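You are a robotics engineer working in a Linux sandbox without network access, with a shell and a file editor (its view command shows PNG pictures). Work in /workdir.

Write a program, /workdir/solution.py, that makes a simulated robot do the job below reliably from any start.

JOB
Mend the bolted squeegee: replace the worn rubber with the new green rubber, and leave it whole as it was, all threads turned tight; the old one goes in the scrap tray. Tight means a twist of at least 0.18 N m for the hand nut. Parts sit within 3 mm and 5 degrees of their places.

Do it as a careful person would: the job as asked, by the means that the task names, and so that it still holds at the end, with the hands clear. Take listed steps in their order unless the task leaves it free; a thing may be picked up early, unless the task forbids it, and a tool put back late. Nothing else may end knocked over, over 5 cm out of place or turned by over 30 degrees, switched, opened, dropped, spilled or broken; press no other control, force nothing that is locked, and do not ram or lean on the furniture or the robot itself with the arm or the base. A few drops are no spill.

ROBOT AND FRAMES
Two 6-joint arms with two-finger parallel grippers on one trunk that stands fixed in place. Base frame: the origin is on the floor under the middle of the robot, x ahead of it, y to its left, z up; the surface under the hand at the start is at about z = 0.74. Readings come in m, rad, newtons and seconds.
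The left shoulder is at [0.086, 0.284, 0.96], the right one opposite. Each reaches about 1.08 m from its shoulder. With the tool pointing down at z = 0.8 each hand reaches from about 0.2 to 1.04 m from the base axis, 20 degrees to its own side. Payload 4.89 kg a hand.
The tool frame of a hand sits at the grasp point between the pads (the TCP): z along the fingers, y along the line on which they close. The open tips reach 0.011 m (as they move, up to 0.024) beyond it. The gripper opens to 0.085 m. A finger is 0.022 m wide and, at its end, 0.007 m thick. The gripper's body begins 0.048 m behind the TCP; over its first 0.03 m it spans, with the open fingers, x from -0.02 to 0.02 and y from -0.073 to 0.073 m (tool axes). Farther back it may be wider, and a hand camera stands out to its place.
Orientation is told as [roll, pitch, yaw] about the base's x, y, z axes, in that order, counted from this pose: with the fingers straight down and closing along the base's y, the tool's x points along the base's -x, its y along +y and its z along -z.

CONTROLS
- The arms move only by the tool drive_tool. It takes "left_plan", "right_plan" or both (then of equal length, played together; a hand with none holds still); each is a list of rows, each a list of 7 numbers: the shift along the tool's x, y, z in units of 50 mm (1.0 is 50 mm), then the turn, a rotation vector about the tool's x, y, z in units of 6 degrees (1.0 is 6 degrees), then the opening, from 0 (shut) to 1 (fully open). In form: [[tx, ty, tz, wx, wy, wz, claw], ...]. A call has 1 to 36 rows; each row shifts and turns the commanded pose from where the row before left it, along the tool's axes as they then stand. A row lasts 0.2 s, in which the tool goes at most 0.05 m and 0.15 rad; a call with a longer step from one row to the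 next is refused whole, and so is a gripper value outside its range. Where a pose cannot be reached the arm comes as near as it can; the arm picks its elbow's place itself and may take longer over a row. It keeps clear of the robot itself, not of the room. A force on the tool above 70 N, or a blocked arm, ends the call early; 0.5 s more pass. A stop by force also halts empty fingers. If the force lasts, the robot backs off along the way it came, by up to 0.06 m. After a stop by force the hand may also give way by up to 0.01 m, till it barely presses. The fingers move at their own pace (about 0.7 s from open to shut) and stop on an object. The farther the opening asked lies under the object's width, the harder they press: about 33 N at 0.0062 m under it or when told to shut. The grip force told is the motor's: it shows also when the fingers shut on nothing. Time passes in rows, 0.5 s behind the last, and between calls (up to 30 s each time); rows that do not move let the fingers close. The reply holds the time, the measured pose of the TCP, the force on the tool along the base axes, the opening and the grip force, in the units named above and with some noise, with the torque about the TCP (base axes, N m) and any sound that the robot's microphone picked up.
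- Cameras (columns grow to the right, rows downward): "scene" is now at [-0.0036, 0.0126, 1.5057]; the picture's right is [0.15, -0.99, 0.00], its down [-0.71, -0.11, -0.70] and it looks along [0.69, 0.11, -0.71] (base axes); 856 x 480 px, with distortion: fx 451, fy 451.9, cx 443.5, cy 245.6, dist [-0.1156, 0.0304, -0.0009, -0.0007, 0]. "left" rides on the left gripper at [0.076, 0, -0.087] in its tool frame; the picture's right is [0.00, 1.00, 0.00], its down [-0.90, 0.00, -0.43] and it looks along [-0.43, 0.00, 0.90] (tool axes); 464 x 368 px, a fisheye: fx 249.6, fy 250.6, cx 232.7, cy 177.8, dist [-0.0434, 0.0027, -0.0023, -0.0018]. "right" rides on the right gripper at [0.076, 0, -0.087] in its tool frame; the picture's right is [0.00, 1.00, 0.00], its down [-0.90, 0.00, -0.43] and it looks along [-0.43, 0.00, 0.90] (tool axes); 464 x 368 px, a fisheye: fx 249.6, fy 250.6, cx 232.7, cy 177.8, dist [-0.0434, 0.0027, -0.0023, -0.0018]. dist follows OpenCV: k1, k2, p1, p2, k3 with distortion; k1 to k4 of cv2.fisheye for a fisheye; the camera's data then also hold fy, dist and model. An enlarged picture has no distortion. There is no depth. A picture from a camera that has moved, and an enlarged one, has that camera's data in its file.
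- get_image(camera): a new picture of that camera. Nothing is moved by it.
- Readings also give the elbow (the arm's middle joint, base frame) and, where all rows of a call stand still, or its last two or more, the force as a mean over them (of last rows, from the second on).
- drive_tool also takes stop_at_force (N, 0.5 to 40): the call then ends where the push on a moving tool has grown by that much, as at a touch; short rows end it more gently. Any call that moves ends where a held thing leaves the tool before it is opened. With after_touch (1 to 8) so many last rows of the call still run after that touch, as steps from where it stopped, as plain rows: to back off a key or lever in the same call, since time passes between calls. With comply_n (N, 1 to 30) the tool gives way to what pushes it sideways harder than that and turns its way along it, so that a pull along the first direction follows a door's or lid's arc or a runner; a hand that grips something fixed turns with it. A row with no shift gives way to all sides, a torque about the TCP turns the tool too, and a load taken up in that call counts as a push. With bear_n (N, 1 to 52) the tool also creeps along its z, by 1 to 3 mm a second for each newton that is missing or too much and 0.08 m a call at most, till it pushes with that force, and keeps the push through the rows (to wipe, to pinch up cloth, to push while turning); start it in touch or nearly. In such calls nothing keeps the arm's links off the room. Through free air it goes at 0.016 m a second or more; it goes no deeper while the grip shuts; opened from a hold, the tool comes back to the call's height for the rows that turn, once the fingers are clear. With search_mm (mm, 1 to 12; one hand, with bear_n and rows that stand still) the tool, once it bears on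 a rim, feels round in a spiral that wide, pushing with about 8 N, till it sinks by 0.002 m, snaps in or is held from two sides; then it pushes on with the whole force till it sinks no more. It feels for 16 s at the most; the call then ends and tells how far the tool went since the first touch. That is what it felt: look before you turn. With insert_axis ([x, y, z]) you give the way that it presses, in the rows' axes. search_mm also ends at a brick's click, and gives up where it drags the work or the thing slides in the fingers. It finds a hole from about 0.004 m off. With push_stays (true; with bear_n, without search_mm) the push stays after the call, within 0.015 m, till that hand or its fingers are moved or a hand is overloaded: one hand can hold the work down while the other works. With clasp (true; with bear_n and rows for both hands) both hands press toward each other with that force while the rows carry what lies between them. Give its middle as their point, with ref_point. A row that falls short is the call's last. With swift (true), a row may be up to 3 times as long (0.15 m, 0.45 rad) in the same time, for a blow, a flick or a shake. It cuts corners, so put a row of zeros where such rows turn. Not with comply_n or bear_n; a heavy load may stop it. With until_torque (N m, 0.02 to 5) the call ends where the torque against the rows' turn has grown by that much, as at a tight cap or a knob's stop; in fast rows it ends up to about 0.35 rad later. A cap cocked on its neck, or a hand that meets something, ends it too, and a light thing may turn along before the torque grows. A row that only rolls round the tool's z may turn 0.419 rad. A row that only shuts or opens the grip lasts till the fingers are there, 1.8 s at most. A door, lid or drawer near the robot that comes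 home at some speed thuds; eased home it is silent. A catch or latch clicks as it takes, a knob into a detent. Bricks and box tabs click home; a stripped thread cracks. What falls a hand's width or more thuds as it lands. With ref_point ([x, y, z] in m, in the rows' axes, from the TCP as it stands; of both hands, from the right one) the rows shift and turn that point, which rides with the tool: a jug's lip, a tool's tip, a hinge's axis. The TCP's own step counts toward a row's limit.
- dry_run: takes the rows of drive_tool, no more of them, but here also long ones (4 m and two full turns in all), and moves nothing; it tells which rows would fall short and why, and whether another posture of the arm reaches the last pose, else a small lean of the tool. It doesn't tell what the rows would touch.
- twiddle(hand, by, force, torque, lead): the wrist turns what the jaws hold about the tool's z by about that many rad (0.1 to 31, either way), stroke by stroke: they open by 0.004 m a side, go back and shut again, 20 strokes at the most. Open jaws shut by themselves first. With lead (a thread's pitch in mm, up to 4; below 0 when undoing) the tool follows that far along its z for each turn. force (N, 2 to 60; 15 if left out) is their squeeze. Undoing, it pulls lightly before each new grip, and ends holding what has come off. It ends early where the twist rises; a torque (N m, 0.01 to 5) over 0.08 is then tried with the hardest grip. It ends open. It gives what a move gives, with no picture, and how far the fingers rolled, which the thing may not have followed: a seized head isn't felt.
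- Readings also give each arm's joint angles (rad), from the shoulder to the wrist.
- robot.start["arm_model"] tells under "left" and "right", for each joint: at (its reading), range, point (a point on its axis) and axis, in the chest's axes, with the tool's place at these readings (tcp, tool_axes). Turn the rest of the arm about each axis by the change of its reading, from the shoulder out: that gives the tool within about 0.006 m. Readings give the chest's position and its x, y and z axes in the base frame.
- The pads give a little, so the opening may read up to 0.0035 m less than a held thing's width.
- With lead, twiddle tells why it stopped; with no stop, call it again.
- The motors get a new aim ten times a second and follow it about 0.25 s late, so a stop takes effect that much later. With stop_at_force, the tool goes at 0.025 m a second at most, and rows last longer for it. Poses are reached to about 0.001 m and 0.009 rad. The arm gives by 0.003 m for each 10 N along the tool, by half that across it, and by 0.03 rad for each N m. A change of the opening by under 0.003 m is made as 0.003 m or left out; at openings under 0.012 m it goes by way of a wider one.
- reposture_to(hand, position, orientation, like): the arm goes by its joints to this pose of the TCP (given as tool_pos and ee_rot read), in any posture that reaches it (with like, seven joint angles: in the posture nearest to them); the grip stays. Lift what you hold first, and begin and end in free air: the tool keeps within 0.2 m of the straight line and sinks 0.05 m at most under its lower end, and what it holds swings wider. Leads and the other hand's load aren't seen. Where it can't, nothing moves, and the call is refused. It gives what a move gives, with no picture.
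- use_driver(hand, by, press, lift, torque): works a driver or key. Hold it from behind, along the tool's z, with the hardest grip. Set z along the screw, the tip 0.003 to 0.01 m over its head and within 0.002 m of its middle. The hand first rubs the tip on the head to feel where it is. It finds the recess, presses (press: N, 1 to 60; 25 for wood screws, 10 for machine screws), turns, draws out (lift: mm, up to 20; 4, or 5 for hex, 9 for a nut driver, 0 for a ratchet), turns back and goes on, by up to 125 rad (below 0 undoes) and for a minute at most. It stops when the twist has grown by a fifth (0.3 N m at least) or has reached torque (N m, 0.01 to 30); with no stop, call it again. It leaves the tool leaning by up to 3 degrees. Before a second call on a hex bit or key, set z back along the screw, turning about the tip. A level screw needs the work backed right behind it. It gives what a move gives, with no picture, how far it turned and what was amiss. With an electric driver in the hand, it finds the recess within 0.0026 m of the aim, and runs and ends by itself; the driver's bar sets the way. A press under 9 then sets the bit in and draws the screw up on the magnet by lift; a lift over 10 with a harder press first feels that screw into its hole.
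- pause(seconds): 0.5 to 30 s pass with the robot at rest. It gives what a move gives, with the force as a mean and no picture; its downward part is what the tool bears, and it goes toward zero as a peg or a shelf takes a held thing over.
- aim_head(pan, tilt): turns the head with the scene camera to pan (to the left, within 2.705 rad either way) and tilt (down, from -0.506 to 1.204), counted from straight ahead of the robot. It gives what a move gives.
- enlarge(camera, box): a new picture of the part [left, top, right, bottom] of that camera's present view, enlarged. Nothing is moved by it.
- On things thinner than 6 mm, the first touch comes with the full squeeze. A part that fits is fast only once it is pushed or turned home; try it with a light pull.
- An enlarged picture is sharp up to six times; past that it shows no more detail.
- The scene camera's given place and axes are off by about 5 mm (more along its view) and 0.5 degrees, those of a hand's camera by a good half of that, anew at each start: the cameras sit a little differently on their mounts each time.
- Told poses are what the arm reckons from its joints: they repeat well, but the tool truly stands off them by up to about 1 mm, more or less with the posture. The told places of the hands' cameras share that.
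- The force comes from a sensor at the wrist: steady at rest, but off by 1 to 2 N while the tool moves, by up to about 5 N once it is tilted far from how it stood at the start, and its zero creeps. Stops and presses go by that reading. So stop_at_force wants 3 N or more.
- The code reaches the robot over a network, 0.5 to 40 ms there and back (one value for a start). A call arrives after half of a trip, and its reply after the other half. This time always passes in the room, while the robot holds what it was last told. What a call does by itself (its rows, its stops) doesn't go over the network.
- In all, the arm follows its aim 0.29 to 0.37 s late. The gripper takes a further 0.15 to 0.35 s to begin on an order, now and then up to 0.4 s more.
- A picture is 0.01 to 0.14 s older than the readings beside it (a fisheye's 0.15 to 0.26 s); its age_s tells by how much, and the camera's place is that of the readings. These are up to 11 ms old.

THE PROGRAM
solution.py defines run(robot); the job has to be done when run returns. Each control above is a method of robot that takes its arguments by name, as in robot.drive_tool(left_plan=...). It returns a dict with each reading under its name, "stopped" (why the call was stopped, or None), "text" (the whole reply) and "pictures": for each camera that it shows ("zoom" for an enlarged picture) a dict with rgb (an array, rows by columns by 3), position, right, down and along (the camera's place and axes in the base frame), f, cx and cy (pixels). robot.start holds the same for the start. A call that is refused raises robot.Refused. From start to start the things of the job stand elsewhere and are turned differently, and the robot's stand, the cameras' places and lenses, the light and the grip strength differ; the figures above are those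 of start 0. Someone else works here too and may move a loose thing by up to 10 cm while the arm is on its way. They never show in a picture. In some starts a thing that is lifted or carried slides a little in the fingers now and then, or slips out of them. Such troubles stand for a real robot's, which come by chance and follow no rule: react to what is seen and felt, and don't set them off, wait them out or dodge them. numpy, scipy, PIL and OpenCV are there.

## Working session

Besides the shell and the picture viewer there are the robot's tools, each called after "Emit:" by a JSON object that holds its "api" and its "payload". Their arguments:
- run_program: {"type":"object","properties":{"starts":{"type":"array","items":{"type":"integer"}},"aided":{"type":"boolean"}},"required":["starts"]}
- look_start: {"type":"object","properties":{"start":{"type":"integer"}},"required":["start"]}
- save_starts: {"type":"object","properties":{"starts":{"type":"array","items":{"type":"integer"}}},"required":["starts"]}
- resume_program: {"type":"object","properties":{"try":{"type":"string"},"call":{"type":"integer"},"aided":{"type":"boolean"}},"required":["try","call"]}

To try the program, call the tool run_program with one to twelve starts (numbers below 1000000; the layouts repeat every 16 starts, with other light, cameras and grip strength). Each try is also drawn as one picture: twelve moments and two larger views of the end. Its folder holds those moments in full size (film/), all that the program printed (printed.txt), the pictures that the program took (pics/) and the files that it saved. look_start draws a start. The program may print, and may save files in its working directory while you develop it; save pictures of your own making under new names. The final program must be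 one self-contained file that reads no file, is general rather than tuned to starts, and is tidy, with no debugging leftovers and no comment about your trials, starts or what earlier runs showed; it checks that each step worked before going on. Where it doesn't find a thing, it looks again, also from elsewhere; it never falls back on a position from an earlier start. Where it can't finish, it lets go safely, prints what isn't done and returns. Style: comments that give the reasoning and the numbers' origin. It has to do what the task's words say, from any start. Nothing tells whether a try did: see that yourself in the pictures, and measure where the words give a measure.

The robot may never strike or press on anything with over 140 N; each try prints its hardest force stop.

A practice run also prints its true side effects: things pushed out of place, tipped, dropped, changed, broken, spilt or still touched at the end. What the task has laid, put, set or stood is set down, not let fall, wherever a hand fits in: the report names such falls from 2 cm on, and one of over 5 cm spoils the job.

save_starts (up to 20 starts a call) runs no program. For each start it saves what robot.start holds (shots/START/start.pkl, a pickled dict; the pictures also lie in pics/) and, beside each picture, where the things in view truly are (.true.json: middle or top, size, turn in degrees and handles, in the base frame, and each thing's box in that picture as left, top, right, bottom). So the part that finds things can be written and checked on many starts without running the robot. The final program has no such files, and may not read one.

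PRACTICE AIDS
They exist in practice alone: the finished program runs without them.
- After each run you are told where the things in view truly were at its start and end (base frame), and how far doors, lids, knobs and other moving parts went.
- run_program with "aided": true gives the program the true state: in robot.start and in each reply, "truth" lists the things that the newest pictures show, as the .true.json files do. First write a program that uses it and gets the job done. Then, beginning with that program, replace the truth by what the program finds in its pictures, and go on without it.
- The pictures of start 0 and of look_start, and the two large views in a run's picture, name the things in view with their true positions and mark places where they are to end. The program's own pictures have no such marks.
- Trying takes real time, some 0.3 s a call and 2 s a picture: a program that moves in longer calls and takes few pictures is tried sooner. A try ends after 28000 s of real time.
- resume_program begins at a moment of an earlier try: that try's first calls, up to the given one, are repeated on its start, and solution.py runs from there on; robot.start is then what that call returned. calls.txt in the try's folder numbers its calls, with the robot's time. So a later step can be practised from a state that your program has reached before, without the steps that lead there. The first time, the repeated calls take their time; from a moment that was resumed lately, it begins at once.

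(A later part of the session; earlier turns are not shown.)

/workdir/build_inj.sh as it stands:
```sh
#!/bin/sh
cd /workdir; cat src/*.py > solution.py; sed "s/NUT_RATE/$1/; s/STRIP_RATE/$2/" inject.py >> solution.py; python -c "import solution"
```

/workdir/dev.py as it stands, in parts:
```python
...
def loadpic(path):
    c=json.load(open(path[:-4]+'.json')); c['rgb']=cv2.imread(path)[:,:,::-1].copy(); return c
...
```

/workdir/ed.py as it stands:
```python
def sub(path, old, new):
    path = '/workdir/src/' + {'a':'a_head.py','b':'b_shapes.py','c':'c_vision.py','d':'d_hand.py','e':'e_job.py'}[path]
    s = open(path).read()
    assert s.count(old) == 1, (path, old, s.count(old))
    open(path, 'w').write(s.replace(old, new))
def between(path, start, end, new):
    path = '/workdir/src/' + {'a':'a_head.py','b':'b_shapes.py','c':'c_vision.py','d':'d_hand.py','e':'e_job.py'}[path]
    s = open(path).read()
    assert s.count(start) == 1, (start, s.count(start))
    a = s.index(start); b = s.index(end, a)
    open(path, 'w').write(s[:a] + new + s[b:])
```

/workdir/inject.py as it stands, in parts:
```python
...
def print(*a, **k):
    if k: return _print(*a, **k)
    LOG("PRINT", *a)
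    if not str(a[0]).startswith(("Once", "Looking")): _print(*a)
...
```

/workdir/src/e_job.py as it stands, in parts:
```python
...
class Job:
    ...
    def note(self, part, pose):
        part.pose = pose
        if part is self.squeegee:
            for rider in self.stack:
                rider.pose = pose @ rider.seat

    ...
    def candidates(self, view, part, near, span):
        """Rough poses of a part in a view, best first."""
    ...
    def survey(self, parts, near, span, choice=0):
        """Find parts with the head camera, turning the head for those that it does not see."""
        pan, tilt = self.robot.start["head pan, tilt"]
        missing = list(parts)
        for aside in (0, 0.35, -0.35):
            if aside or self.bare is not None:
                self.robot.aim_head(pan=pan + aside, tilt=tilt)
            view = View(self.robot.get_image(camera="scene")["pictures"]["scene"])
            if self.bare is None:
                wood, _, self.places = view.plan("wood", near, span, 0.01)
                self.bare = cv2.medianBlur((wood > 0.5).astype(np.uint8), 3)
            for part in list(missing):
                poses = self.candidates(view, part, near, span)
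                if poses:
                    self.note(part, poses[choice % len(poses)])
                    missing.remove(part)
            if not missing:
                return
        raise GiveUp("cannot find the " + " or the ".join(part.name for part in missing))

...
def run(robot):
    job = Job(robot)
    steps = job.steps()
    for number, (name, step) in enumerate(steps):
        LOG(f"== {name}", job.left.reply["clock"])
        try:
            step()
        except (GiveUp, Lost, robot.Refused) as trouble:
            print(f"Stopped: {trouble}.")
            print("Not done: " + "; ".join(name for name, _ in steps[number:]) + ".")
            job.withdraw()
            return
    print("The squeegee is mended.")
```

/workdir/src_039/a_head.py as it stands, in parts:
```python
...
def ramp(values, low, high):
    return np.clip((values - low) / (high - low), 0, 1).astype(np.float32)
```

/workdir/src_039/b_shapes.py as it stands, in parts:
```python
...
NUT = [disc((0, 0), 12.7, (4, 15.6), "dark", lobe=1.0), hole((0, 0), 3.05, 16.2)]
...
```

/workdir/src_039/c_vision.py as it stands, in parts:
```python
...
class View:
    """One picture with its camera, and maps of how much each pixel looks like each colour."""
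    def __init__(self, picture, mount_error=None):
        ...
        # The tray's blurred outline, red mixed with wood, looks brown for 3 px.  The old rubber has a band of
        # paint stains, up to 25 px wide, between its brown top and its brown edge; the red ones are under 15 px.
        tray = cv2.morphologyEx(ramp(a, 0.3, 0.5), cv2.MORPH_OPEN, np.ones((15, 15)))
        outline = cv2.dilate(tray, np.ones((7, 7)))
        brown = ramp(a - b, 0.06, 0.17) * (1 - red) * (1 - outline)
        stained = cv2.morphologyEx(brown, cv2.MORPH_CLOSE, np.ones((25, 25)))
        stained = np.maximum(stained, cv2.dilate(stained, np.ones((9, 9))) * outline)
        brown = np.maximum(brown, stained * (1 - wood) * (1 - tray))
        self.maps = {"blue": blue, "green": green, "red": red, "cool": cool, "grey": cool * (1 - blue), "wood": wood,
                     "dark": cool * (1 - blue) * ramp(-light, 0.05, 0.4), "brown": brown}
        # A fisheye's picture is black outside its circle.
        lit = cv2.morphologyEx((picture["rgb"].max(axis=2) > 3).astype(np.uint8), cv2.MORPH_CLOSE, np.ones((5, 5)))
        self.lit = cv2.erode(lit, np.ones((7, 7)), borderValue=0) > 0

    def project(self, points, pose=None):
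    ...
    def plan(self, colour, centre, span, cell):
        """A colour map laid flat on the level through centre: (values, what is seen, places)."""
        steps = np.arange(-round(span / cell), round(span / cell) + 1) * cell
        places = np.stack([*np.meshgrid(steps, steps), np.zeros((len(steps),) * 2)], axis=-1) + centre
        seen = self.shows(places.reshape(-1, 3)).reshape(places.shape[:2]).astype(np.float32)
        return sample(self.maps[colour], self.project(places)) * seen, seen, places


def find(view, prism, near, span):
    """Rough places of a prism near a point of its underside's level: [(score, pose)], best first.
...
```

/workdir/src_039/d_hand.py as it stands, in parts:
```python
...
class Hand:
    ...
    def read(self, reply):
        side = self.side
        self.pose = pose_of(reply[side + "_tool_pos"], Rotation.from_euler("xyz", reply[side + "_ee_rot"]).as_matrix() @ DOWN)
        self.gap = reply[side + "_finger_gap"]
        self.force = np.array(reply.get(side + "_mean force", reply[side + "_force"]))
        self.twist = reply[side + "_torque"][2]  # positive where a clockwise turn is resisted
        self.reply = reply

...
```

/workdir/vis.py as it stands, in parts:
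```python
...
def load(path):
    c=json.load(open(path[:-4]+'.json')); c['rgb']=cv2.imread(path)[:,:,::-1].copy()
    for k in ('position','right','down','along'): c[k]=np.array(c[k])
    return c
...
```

View /workdir/runs/040_start51/film.png

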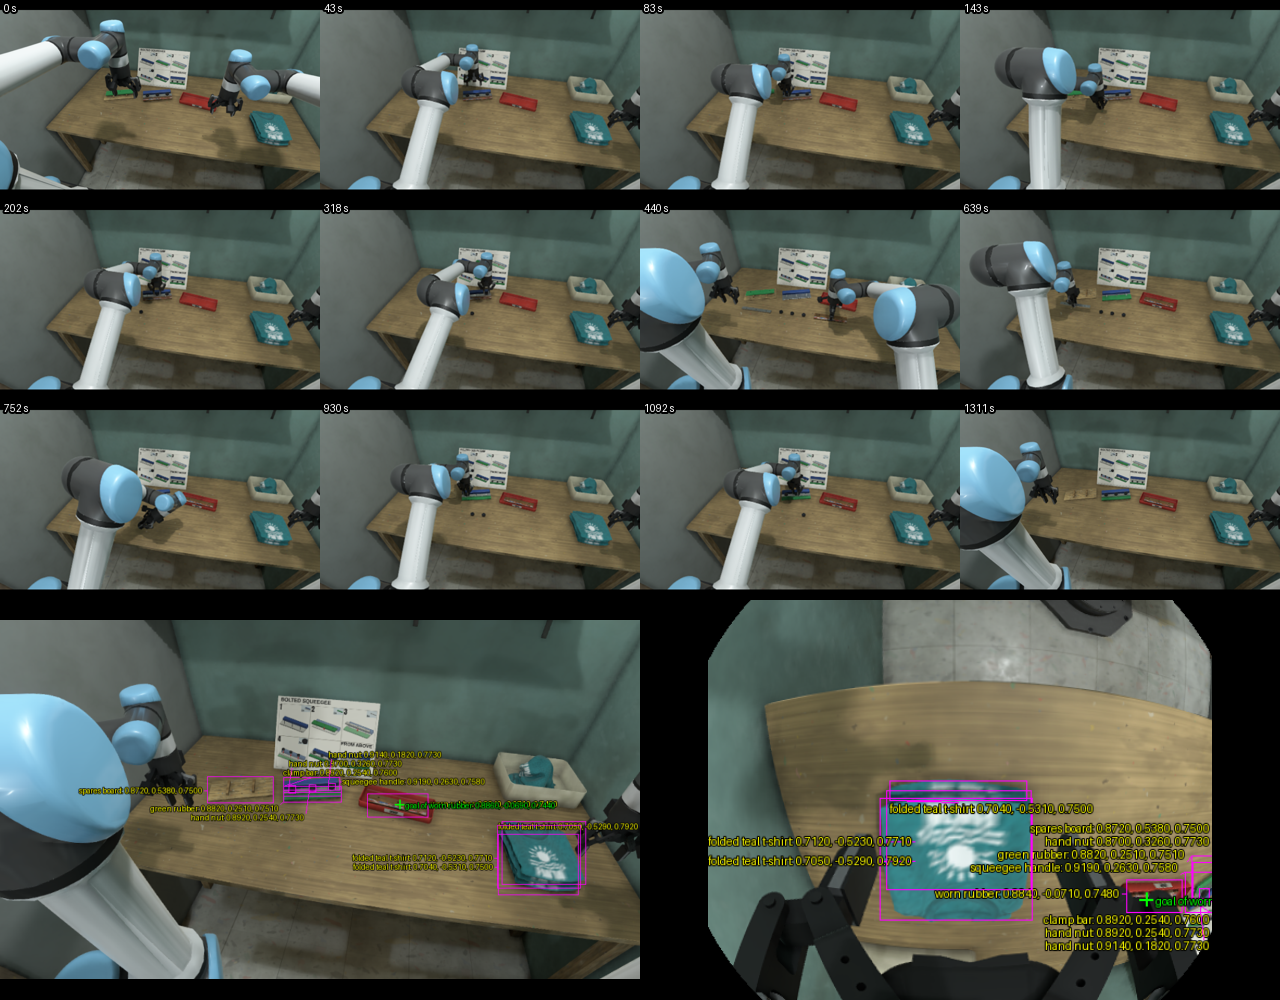

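```bash
cd /workdir; cp solution.py solution_040.py; ls runs/040_start51 runs/040_start51/film; cat runs/040_start51/*.txt | grep -v "^ *[0-9]* " | head -30; cat mont.py
```

```text
runs/040_start51:
calls.txt
film
film.png
pics
printed.txt
solution.py

runs/040_start51/film:
00_0s.png
01_43s.png
02_83s.png
03_143s.png
04_202s.png
05_318s.png
06_440s.png
07_639s.png
08_752s.png
09_930s.png
10_1092s.png
11_1311s.png
Once more: the fingers met something beside the worn rubber.
Once more: the first nut slipped out of the fingers.
Looking for the first nut.
Turning over the first nut.
Turning over the first nut.
Twist on the first nut: 0.33 N m.
Twist on the second nut: 0.37 N m.
Twist on the third nut: 0.34 N m.
The squeegee is mended.
import sys,cv2,numpy as np,os
out=sys.argv[1]; cols=int(sys.argv[2]); W=int(sys.argv[3]); fs=sys.argv[4:]
ims=[]
for f in fs:
    im=cv2.imread(f); h=int(im.shape[0]*W/im.shape[1]); im=cv2.resize(im,(W,h),interpolation=cv2.INTER_AREA if W<im.shape[1] else cv2.INTER_CUBIC)
    lab=os.path.basename(f)[:-4]
    if 'runs/' in f: lab=f.split('runs/')[1].split('/')[0]+' '+lab
    cv2.putText(im,lab,(4,14),0,0.45,(0,255,255),1); ims.append(im)
H=max(i.shape[0] for i in ims)
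ims=[np.pad(i,((0,H-i.shape[0]),(0,0),(0,0))) for i in ims]
while len(ims)%cols: ims.append(np.zeros_like(ims[0]))
cv2.imwrite(out,np.vstack([np.hstack(ims[i:i+cols]) for i in range(0,len(ims),cols)]))
```

```bash
cd /workdir; fs=""; for n in 50 51 52 53 54 55 56 57 58 59 60 61; do f=$(ls runs/040_start$n/pics/*left*.png | sort -V | tail -1); fs="$fs $f"; done; python mont.py tmp/end.png 4 400 $fs; echo $fs
```

```text
runs/040_start50/pics/613_left.png runs/040_start51/pics/738_left.png runs/040_start52/pics/711_left.png runs/040_start53/pics/738_left.png runs/040_start54/pics/630_left.png runs/040_start55/pics/628_left.png runs/040_start56/pics/709_left.png runs/040_start57/pics/631_left.png runs/040_start58/pics/625_left.png runs/040_start59/pics/623_left.png runs/040_start60/pics/612_left.png runs/040_start61/pics/657_left.png
```

View /workdir/tmp/end.png

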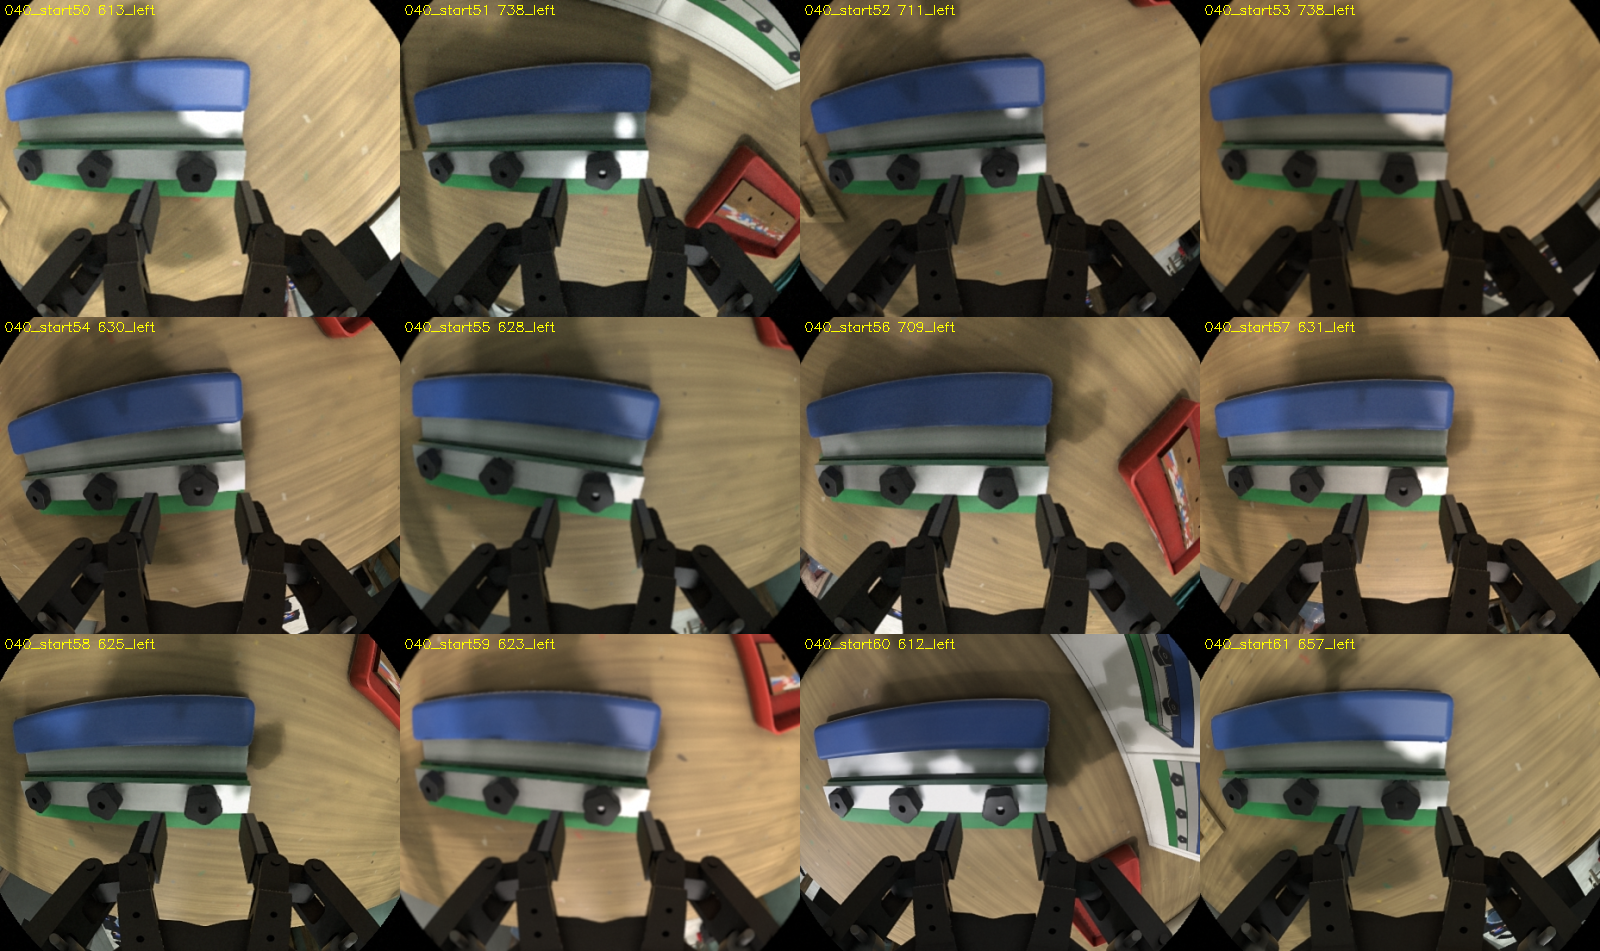

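```bash
cd /workdir; for n in 51 52 53; do echo "--- $n"; grep -n -i "left the tool\|thud\|sound" runs/040_start$n/calls.txt | cut -c1-260 | head; done; sed -n 1,6p runs/040_start51/calls.txt | cut -c1-300; cat shownut.sh; for n in 0 1 12 6; do echo "--- 039 $n"; ./shownut.sh runs/039_start$n | cut -c1-170 | tail -25; done
```

```text
--- 51
--- 52
--- 53
1 2.8 s drive_tool
2 4.0 s drive_tool
3 6.0 s drive_tool
4 7.2 s drive_tool
5 7.2 s get_image
6 14.0 s drive_tool
#!/bin/sh
grep -hE "^==|^SEEN \?|^LOST|PRINT" $1/debug.txt | grep -vE "Once more|Turning|INJ|mended" | sed 's/ stopped in row.*//; s/  */ /g; s/hand nut 1/nut/; s/the fingers//; s/SEEN ? //; s/PRINT //; s/True/T/; s/False/F/; s/[][(),]//g; s/tip \([0-9.]*\) \([0-9.]*\).*/tip \1 \2/; s/Looking for the nut./search/; s/^== drop \([0-9]*\).*/\n\1:/; s/^LOST \(.*\) [0-9.]* [0-9.-]* *[0-9.-]* *[0-9.]* *$/LOST \1/' | sed -n '3,$p' | tr '\n' '|' | sed 's/||/\n/g' | cut -c1-600; echo
--- 039 0
|0:|T 87 -166 8 0
1:|F -180 -125 13 90|search|T -180 -125 13 90| tip 1.6 0.0163| tip 0.0 0.0256|F | tip 1.6 0.0256|T -42 -268 13 90| tip 1.6 0.0256|T -42 -263 8 0
2:|T -204 34 8 180|LOST  met something beside the nut 371.4 0.78|F -204 34 8 180|search|F -204 34 8 180| tip 1.6 0.0256|T 22 -206 13 90| tip 1.6 0.0256|T 27 -206 8 0
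3:|T -149 8 13 90| tip 1.6 0.0163| tip 0.0 0.0264|T 43 -180 8 0
4:|F -11 29 20 90|search|T -11 29 20 90|LOST  met something beside the nut 599.2 0.74|T -11 29 20 90|LOST  met something beside the nut 617.9 0.75|T -11 29 20 90|T -11 29

--- 039 1
|0:|T -53 -187 8 0
1:|T -56 -89 8 180|F -56 -89 8 180| tip 1.6 0.0255|F -23 -337 13 90| tip 1.6 0.0255|T -23 -332 8 0
2:|T -58 25 22 128| tip 1.6 0.0| tip 0.0 0.0|F -57 25 22 106| tip 1.6 0.0| tip 0.0 0.0|T -53 24 21 103 17 3 33 0 91 5 33 0| tip 1.6 0.0| tip 0.0 0.0|T -53 24 21 104 18 4 

--- 039 12
|0:|T -173 -79 8 0
1:|F -438 42 13 90| tip 1.6 0.0051| tip 0.0 0.0|T -438 42 13 90|F -438 42 13 90|search|F -438 42 13 90|search|F -438 42 13 90|search|Stopped: cannot find the nut.|Not don

--- 039 6
|0:|T -8 -191 8 0
1:|T -76 -1 39 0
2:|F |search|F | tip 1.6 0.0265|T -80 -228 13 90|F -80 -228 13 90|search|F -80 -228 13 90| tip 1.6 0.026|T -82 -224 8 0
3:|T -191 25 13 90| tip 1.6 0.0255|F | tip 1.6 0.0255|F -100 -235 13 90| tip 1.6 0.0255|T -98 -232 8 0
4:|T -178 40 13 90| tip 1.6 0.0255|F -90 -234 8 180| tip 1.6 0.0255|T -91 -232 13 90|T -91 -232 13 90| tip 1.6 0.0255|T -91 -230 8 0
5:|F -205 9 8 180|search|F -205 9 8 180| tip 1.6 0.0255|F -119 -242 13 90| tip 1.6 0.0255|T -122 -236 8 0
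6:|T -82 21 23 29| tip 1.6 0.0047| tip 0.0 0.0|F -83 22 19 46| tip 1.6 0.0052| tip 0.0 0.0|F -83 43 19 46 -8 11 33 0|search|T -83 43 19 46 -8 11 33 0| tip 1.6 0.0052| tip
```

```bash
cd /workdir; ls runs/040_start52/pics | wc -l; ls runs/040_start52/pics | sort -V | head -20; sed -n 130,160p runs/040_start52/calls.txt; cat inject_nut.py; cat build_nut.sh
```

```text
256
000_left.json
000_left.png
000_right.json
000_right.png
000_scene.json
000_scene.png
006_scene.json
006_scene.png
016_left.json
016_left.png
019_left.json
019_left.png
022_left.json
022_left.png
024_left.json
024_left.png
027_left.json
027_left.png
029_left.json
029_left.png
130 268.1 s get_image
131 269.6 s drive_tool
132 270.6 s drive_tool
133 272.9 s drive_tool
134 273.7 s drive_tool
135 276.8 s drive_tool
136 281.6 s drive_tool
137 281.6 s get_image
138 283.1 s drive_tool
139 286.7 s drive_tool
140 291.6 s drive_tool
141 291.6 s get_image
142 293.3 s drive_tool
143 296.9 s drive_tool
144 301.8 s drive_tool
145 301.8 s get_image
146 303.3 s drive_tool
147 307.8 s drive_tool
148 313.5 s drive_tool
149 313.5 s get_image
150 315.2 s drive_tool
151 318.8 s drive_tool
152 323.7 s drive_tool
153 323.7 s get_image
154 325.6 s drive_tool
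155 329.2 s drive_tool
156 334.1 s drive_tool
157 334.1 s get_image
158 335.8 s drive_tool
159 339.4 s drive_tool
160 341.2 s drive_tool

# ---- practice only: one nut is dropped again and again ----
def _drop_test(self, n):
    hand, nut = self.left, self.nuts[0]
    def put():
        over = _rng.random() < OVER
        if over:
            place = carried(self.squeegee.pose, [-0.075 + _rng.gauss(0, .004), _rng.gauss(0, .004), 0]) if _rng.random() < .6 else carried(self.squeegee.pose, [_rng.uniform(-.1, -.04), _rng.uniform(-.06, .02), 0])
            lean = _rng.uniform(-.1, .1)
        else:
            place = self.squeegee.pose[:3, 3] + [_rng.uniform(-.17, -.13), _rng.uniform(-.1, .1), 0]
            lean = _rng.uniform(.5, .87)
        tool = nudged(hand.with_wrist(pose_of(place, DOWN), _rng.uniform(-2, 2)), [0, 0, 0, 0, lean, 0])
        hand.travel(hand.leaned(hand.hanging(tool, self.clear + 0.002)), self.clear)
        hand.load = None
        hand.drive([(hand.aim, 0.045)] + hand.line(hand.aim, shifted(hand.aim, [0, _rng.uniform(-.02, .02), 0.002]), 0.01, 0.045))
        hand.load = nut
        self.recover(hand, Lost(f"INJ nut {n} over {over}"))
    self.bring(hand, nut, put)
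Job.steps = lambda self: _steps(self)[:2] + [(f"drop {n}", lambda n=n: _drop_test(self, n)) for n in range(DROPS)]
_recognise = Job.recognise
def _log_recognise(self, hand, views, part, freedom, misses, reach=14.0):
    ok = _recognise(self, hand, views, part, freedom, misses, reach)
    if part.is_nut:
        ts = [t for t in _truth[0] or [] if t['name'] in part.name and 'centre' in t]
        ts = [t for t in ts if min(norm(np.array(t['centre'][:2]) - o.pose[:2, 3]) for o in self.nuts[1:]) > 0.012]
        LOG("SEEN ?", ok, [(np.round(carried(inv(self.squeegee.pose), t['centre']) * 1000).astype(int).tolist(), t['tilt']) for t in ts])
    return ok
Job.recognise = _log_recognise
#!/bin/sh
cd /workdir; ./build_inj.sh 0 0; sed "s/OVER/$1/; s/DROPS/$2/" inject_nut.py >> solution.py; python -c "import solution" && echo ok
```

```bash
cd /workdir; cat > t26.py <<'E'
import sys, json, glob, re, numpy as np
d = sys.argv[1]
fs = sorted(glob.glob(d + '/pics/*_left.json') + glob.glob(d + '/pics/*_right.json'), key=lambda f: int(re.findall(r'/(\d+)_', f)[-1]))
out = []
for f in fs:
    j = json.load(open(f))
    R = np.array([j['right'], j['down'], j['along']]).T
    # tool axes from camera axes
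    M = np.array([[0, 1, 0], [-0.9, 0, -0.43], [-0.43, 0, 0.9]]).T
    T = R @ np.linalg.inv(M)
    p = np.array(j['position']) - T @ [0.076, 0, -0.087]
    out.append(f"{f.split('/')[-1][:-5].replace('_left','').replace('_right','R')}:{p[0]*1000:.0f},{p[1]*1000:.0f},{p[2]*1000-740:.0f}")
print(" ".join(out[int(sys.argv[2]):int(sys.argv[3])]))
E
python t26.py runs/040_start52 28 48; echo;  python t26.py runs/040_start51 62 90
```

```text
156:711,72,80 161:712,73,52 169:712,73,53 174:712,73,55 178:712,72,56 183:713,72,58 187:712,73,57 192:713,72,58 208:569,20,115 212:569,19,90 216:571,24,27 229:752,135,90 234:752,135,73 246:743,142,82 252:744,142,69 266R:661,-140,120 268R:643,-143,75 270R:683,-145,104 272R:663,-124,104 274R:662,-164,74

337:872,540,120 340:872,540,95 346:872,540,69 349:878,247,72 372:878,247,105 375:878,248,81 378:877,248,81 382:699,501,99 385:699,501,74 391:700,502,71 394:888,252,73 403:887,250,113 406:887,251,88 409:887,252,89 413:710,319,99 417:710,320,74 421:709,321,26 429:761,322,114 432:761,322,89 436:857,331,124 439:856,331,99 444:761,322,180 447:724,274,99 450:724,274,75 472:550,272,99 475:550,272,74 498:550,271,99 501:549,271,74
```

```bash
cd /workdir; python t26.py runs/040_start61 84 125
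```

```text
438:814,234,50 462:815,234,78 467:581,140,98 470:581,140,74 479:581,140,99 482:582,140,75 486:533,179,100 489:533,179,74 493:533,179,27 497:766,177,75 522:765,178,57 527:765,178,53 533:765,178,52 538:766,178,51 543:765,177,51 548:766,177,49 554:765,177,48 560:765,177,50 577:766,177,79 583:580,51,99 586:580,50,75 590:581,51,26 594:716,121,74 601:715,122,57 606:717,120,53 612:716,120,52 617:716,120,51 622:716,120,50 627:717,119,50 633:717,120,48 639:717,119,50 657:717,119,78
```

```bash
cd /workdir; d=runs/040_start61/pics; python mont.py tmp/a.png 4 400 $d/462_left.png $d/467_left.png $d/470_left.png $d/479_left.png $d/482_left.png $d/486_left.png $d/489_left.png $d/493_left.png
```

```text
(no output)
```

View /workdir/tmp/a.png

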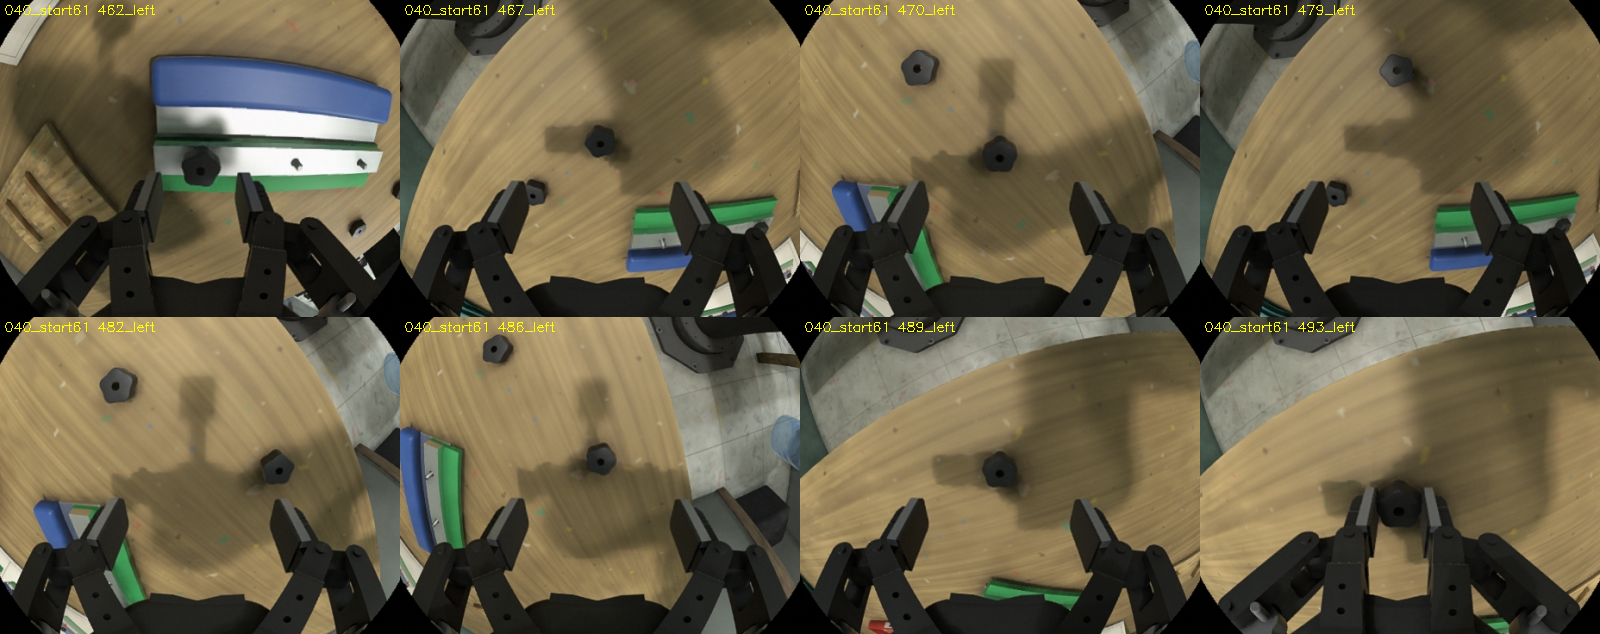

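```bash
cd /workdir; cat dev.py | head -60; ls runs/039_start12/pics/*scene.png runs/03[678]*/pics/*scene.png | grep -v "/000_" | awk -F/ '{printf "%s/%s ", $2, $4}'; tail -5 runs/039_start12/debug.txt | cut -c1-200
```

```text
import json,cv2,numpy as np,glob,os
_src=''.join(open('/workdir/src/'+f).read() for f in sorted(os.listdir('/workdir/src')) if f.endswith('.py'))
exec(compile(_src,'solution','exec'))
np.set_printoptions(precision=2,suppress=True,linewidth=200)
def loadpic(path):
    c=json.load(open(path[:-4]+'.json')); c['rgb']=cv2.imread(path)[:,:,::-1].copy(); return c
_al=unit(np.array([-0.4306,0,0.9025])); CAM=pose_of([0.0763,0,-0.0867],np.array([[0,1,0],np.cross(_al,[0,1,0]),_al]).T)
def handview(path,gap,C=None):
    v=View(loadpic(path),C); v.tool=v.told@inv(CAM); v.screens=v.gripper=[(v.tool,b) for b in gripper_boxes(gap)]; return v
def placed(shape,shift):
    s=np.array(shift)*MM
    return [p._replace(points=p.points+s[:2],bottom=p.bottom+s[2],top=p.top+s[2],box=None if p.box is None else p.box+s) for p in shape]
def overlay(v,items,k=3,crop=None):
    im=cv2.resize(v.lens['rgb'][:,:,::-1],None,fx=k,fy=k,interpolation=cv2.INTER_CUBIC)
    for shape,pose in items:
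        px=edges(v,shape,pose).pixels
        for q in px: cv2.circle(im,(int(round((q[0]+.5)*k*16-8)),int(round((q[1]+.5)*k*16-8))),16,(0,255,255),-1,cv2.LINE_AA,4)
    return im

def DEBUG(*a,**k): pass
def LOG(*a): pass
036_start44/006_scene.png 036_start45/006_scene.png 036_start46/006_scene.png 036_start47/006_scene.png 036_start48/006_scene.png 036_start49/006_scene.png 037_start0/006_scene.png 037_start0/1006_scene.png 037_start0/1018_scene.png 037_start0/307_scene.png 037_start0/369_scene.png 037_start0/701_scene.png 037_start0/842_scene.png 037_start0/854_scene.png 037_start0/865_scene.png 037_start0/910_scene.png 037_start0/928_scene.png 037_start0/939_scene.png 037_start0/995_scene.png 037_start1/006_scene.png 037_start1/158_scene.png 037_start1/434_scene.png 037_start1/680_scene.png 037_start12/006_scene.png 037_start12/286_scene.png 037_start12/288_scene.png 037_start12/290_scene.png 038_start0/006_scene.png 038_start0/231_scene.png 038_start1/006_scene.png 038_start1/219_scene.png 038_start1/221_scene.png 038_start1/223_scene.png 038_start12/006_scene.png 039_start12/006_scene.png 039_start12/182_scene.png 039_start12/184_scene.png 039_start12/186_scene.png SEEN ? False [([-438, 42, 13], 90)]
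PRINT Looking for the hand nut 1.
SEEN hand nut 1 rel [-21.  37.   0.] 38 pitch 0 roll 0 | off [ -1.1 -34.5  25.1] true tilt 0 fit 51
PRINT Stopped: cannot find the hand nut 1.
PRINT Not done: drop 1; drop 2; drop 3; drop 4; drop 5; drop 6; drop 7.
```

```bash
cd /workdir; cat > t27.py <<'E'
exec(open('dev.py').read())
ims=[]
for d,n in (('039_start12','182'),('038_start1','219'),('037_start12','286'),('037_start0','307')):
    v0=View(loadpic(f'runs/{d}/pics/006_scene.png'))
    wood,_,places=v0.plan('wood',np.array([0.75,0.1,0.74]),0.6,0.01)
    bare=cv2.medianBlur((wood>0.5).astype(np.uint8),3)
    v=View(loadpic(f'runs/{d}/pics/{n}_scene.png'))
    import time; t=time.time()
    fs=find(v,NUT[0],np.array([0.75,0.15,0.74]),0.5)
    print(d,round(time.time()-t,1),[(round(float(s),2),np.round(p[:2,3],2).tolist()) for s,p in fs])
    im=v.lens['rgb'][:,:,::-1].copy()
    for q in v.project(places[bare>0][::3]): cv2.circle(im,(int(q[0]),int(q[1])),0,(255,255,255),-1)
    for i,(s,p) in enumerate(fs):
        q=v.project(p[None,:3,3])[0]; cv2.circle(im,(int(q[0]),int(q[1])),12,(0,255,255),1); cv2.putText(im,str(i),(int(q[0])+10,int(q[1])),0,0.5,(0,255,255))
    ims.append(im)
cv2.imwrite('tmp/a.png',np.vstack([np.hstack(ims[:2]),np.hstack(ims[2:])]))
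E
python t27.py
```

```text
039_start12 0.4 [(0.69, [1.24, 0.21]), (0.66, [0.93, 0.06]), (0.61, [0.88, 0.12]), (0.33, [0.39, 0.42]), (0.32, [0.39, 0.45])]
038_start1 0.3 [(0.67, [0.9, 0.23]), (0.66, [0.89, 0.16]), (0.34, [0.46, 0.54]), (0.32, [0.46, 0.51]), (0.27, [0.43, 0.47])]
037_start12 0.2 [(0.69, [1.24, 0.21]), (0.62, [0.93, 0.06]), (0.58, [0.87, 0.11]), (0.33, [0.39, 0.41]), (0.33, [0.39, 0.45])]
037_start0 0.3 [(0.57, [0.7, 0.08]), (0.5, [0.75, 0.14]), (0.42, [0.55, -0.05]), (0.35, [0.39, 0.45]), (0.28, [0.38, 0.49])]
```

View /workdir/tmp/a.png

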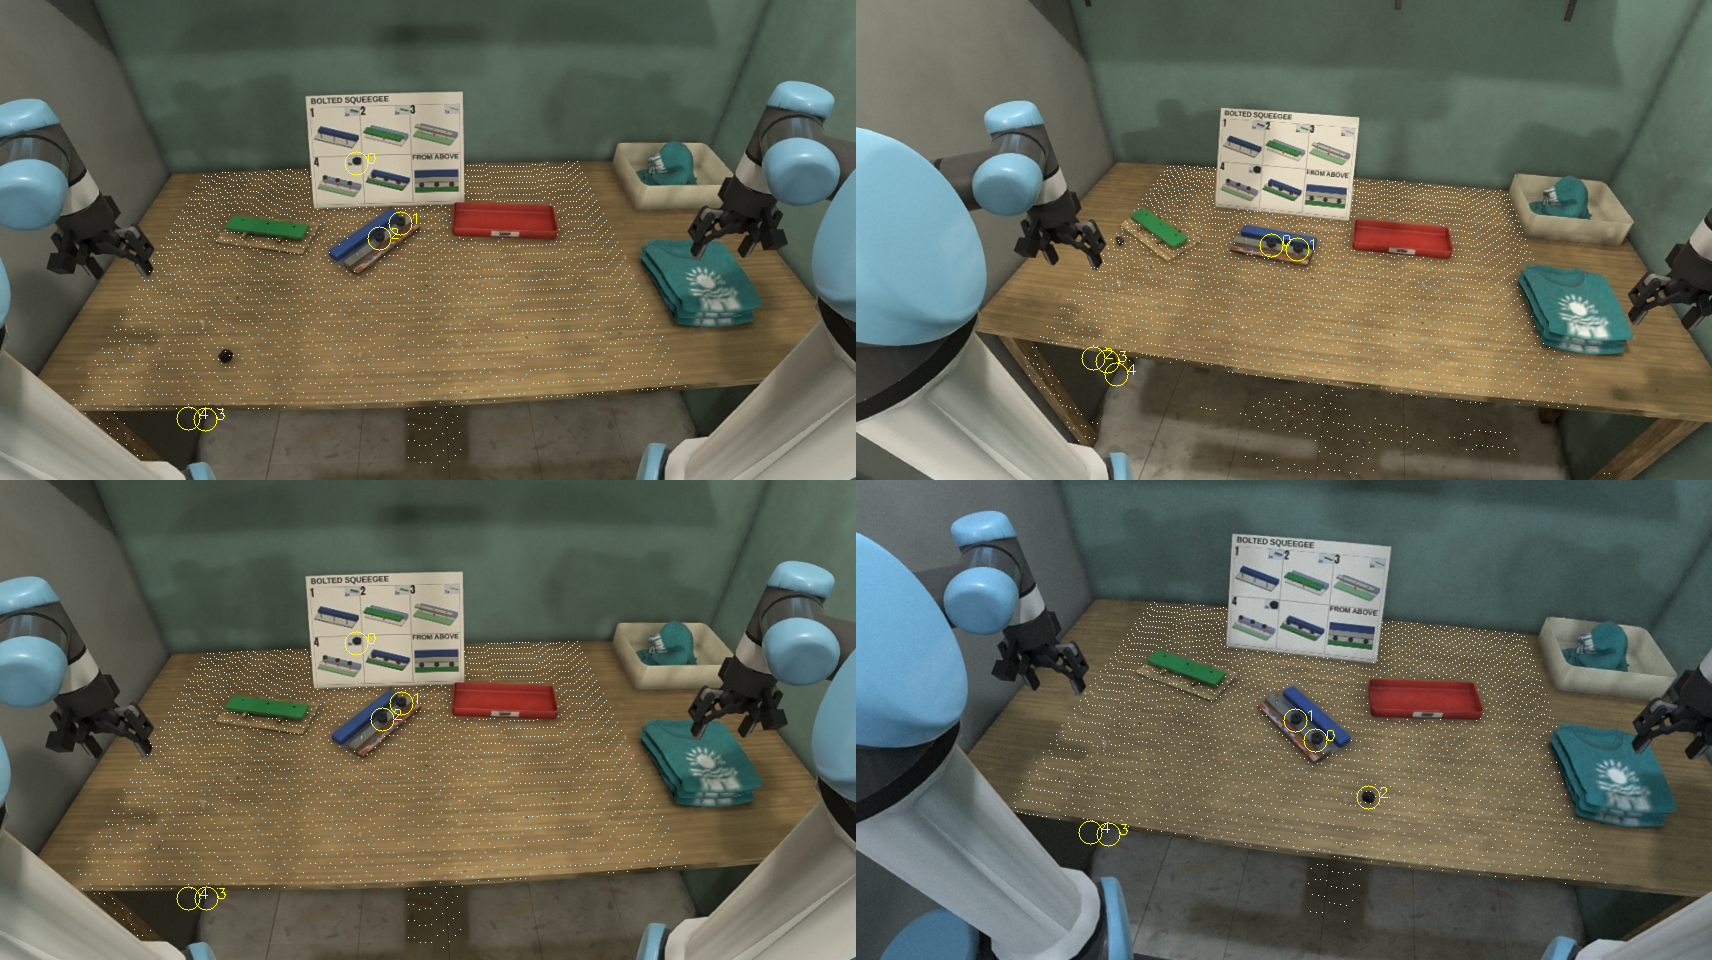

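```bash
cd /workdir; python - <<'E'
from ed import *
sub('c', '''        self.maps = {"blue": blue, "green": green, "red": red, "cool": cool, "grey": cool * (1 - blue), "wood": wood,
                     "dark": cool * (1 - blue) * ramp(-light, 0.05, 0.4), "brown": brown}
''', '''        # A hand's own shadow is as dark as a nut, so there its colour counts too.  The head camera
        # sees a nut only 13 px wide, too small for that, but at under half the wood's brightness.
        grey = cool * (1 - blue)
        dark = grey * ramp(-light, 0.05, 0.4) if picture.get("model") == "fisheye" else ramp(-light, 0.5, 0.9)
        self.maps = {"blue": blue, "green": green, "red": red, "cool": cool, "grey": grey,
                     "wood": wood, "dark": dark, "brown": brown}
''')
sub('e', '''                poses = self.candidates(view, part, near, span)
                if poses:
                    self.note(part, poses[choice % len(poses)])''', '''                poses = self.candidates(view, part, near, span)
                if part.is_nut:  # it may have rolled anywhere on the table, but not onto the leaflet, which shows one too
                    poses[:0] = [pose for pose in self.candidates(view, part, near, 0.5)
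                                 if self.bare.flat[norm(self.places - pose[:3, 3], axis=-1).argmin()]]
                if poses:
                    self.note(part, poses[choice % len(poses)])''')
sub('e', '''        except (GiveUp, Lost, robot.Refused) as trouble:
            print(f"Stopped''', '''        except Exception as trouble:  # whatever it is, the hands must not stay on the work
            print(f"Stopped''')
E
python t27.py
```

```text
039_start12 0.5 [(0.81, [0.52, 0.41]), (0.48, [0.86, -0.26]), (0.47, [0.86, -0.32]), (0.46, [0.88, -0.08]), (0.45, [0.87, -0.16])]
038_start1 0.4 [(0.58, [0.92, -0.08]), (0.43, [1.0, -0.26]), (0.42, [0.92, -0.05]), (0.4, [0.92, -0.0]), (0.4, [1.03, -0.1])]
037_start12 0.4 [(0.48, [0.86, -0.33]), (0.48, [0.87, -0.15]), (0.47, [0.86, -0.26]), (0.47, [0.93, 0.06]), (0.47, [0.96, -0.09])]
037_start0 0.3 [(0.8, [0.55, -0.04]), (0.66, [0.75, 0.14]), (0.57, [0.91, -0.04]), (0.57, [0.8, -0.05]), (0.57, [0.69, 0.08])]
```

View /workdir/tmp/a.png

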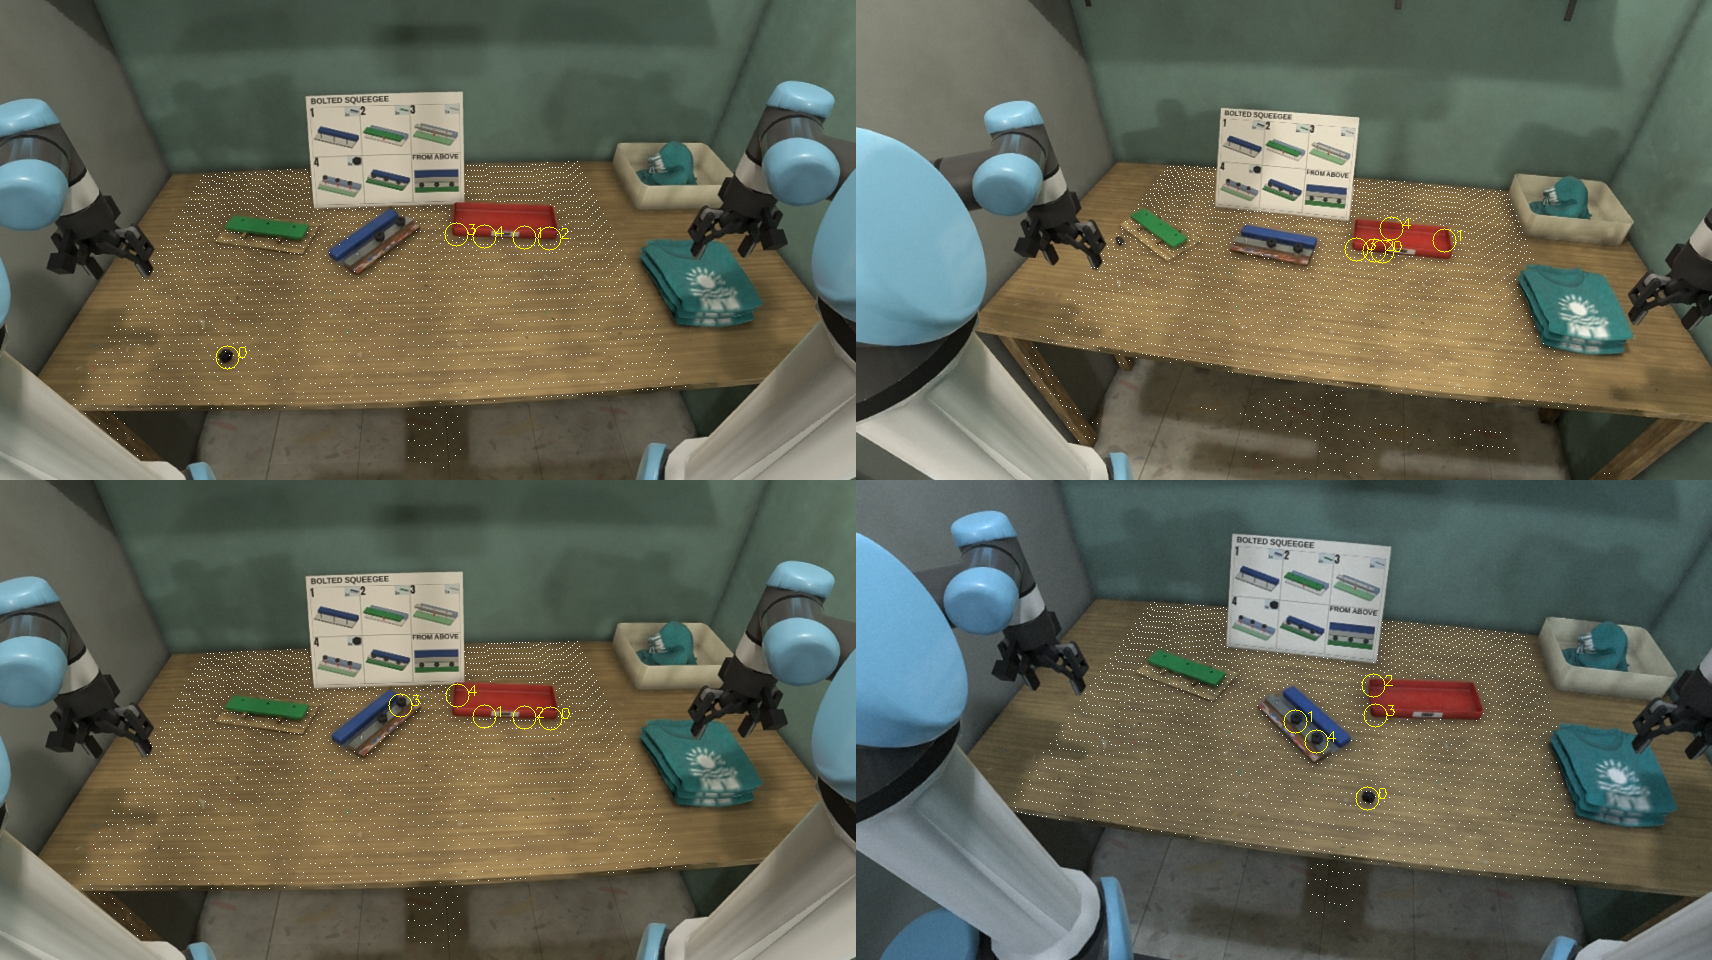

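```bash
cd /workdir; python - <<'E'
from ed import *
sub('c', '''        # A hand's own shadow is as dark as a nut, so there its colour counts too.  The head camera
        # sees a nut only 13 px wide, too small for that, but at under half the wood's brightness.
        grey = cool * (1 - blue)
        dark = grey * ramp(-light, 0.05, 0.4) if picture.get("model") == "fisheye" else ramp(-light, 0.5, 0.9)
''', '''        grey = cool * (1 - blue)
        if picture.get("model") == "fisheye":  # the hand's own shadow is as dark as a nut, but not grey
            dark = grey * ramp(-light, 0.05, 0.4)
        else:  # to the head a nut is a speck of no clear colour, at under half the wood's brightness
            dark = ramp(-light, 0.5, 0.9) * (1 - np.maximum.reduce([red, green, blue]))
''')
E
sed -i 's/np.array(\[0.75,0.15,0.74\]),0.5/np.array([0.8,0.25,0.74]),0.5/' t27.py; python t27.py; ./build_nut.sh 1 8
```

```text
039_start12 0.5 [(0.78, [0.52, 0.41]), (0.55, [0.87, 0.12]), (0.5, [0.93, 0.07]), (0.49, [0.78, 0.69]), (0.45, [1.25, 0.21])]
038_start1 0.5 [(0.54, [0.89, 0.16]), (0.5, [0.9, 0.24]), (0.45, [1.29, 0.37]), (0.45, [0.75, 0.69]), (0.4, [0.76, 0.7])]
037_start12 0.4 [(0.57, [0.93, 0.06]), (0.56, [0.87, 0.11]), (0.5, [0.79, 0.7]), (0.43, [1.25, 0.21]), (0.39, [0.8, 0.71])]
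037_start0 0.4 [(0.8, [0.55, -0.04]), (0.7, [0.75, 0.14]), (0.61, [0.7, 0.08]), (0.48, [0.79, 0.72]), (0.41, [1.26, 0.29])]
ok
```

Emit:
{"api": "run_program", "payload": {"starts": [12], "aided": true}}

```text
start 12: the program ran to its end; ended at 284 s after 158 calls; force stops 0; side effects: none; picture: runs/041_start12/film.png
truly, at the start (base frame, m): squeegee handle middle [0.842, 0.129, 0.758], turned -38.0 degrees; green rubber middle [0.891, 0.414, 0.765], turned -103.0 degrees; clamp bar middle [0.825, 0.106, 0.76], turned -38.0 degrees; hand nut middle [0.765, 0.152, 0.773], turned -38.0 degrees; hand nut middle [0.825, 0.106, 0.773], turned -38.0 degrees; hand nut middle [0.884, 0.06, 0.773], turned -38.0 degrees; worn rubber middle [0.818, 0.097, 0.751], turned -38.0 degrees; scrap tray top [0.9, -0.208, 0.744], turned -96.0 degrees; scrap tray middle [0.9, -0.208, 0.755], turned -96.0 degrees; spares board middle [0.891, 0.414, 0.75], turned -103.0 degrees
truly, at the end (base frame, m): squeegee handle middle [0.842, 0.129, 0.758], turned -38.0 degrees; green rubber middle [0.891, 0.414, 0.765], turned -103.0 degrees; clamp bar middle [0.825, 0.106, 0.76], turned -38.0 degrees; hand nut middle [0.912, 0.072, 0.76], turned -38.0 degrees; hand nut middle [0.825, 0.106, 0.773], turned -38.0 degrees; hand nut middle [0.884, 0.06, 0.773], turned -38.0 degrees; worn rubber middle [0.818, 0.097, 0.751], turned -38.0 degrees; scrap tray top [0.9, -0.208, 0.744], turned -96.0 degrees; folded teal t-shirt middle [0.655, -0.629, 0.792], turned -90.0 degrees; folded teal t-shirt middle [0.662, -0.623, 0.771], turned -89.0 degrees; folded teal t-shirt middle [0.654, -0.631, 0.75], turned -91.0 degrees
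Stopped: the left hand cannot reach [1.09 0.11 0.84].
Not done: drop 1; drop 2; drop 3; drop 4; drop 5; drop 6; drop 7.
```

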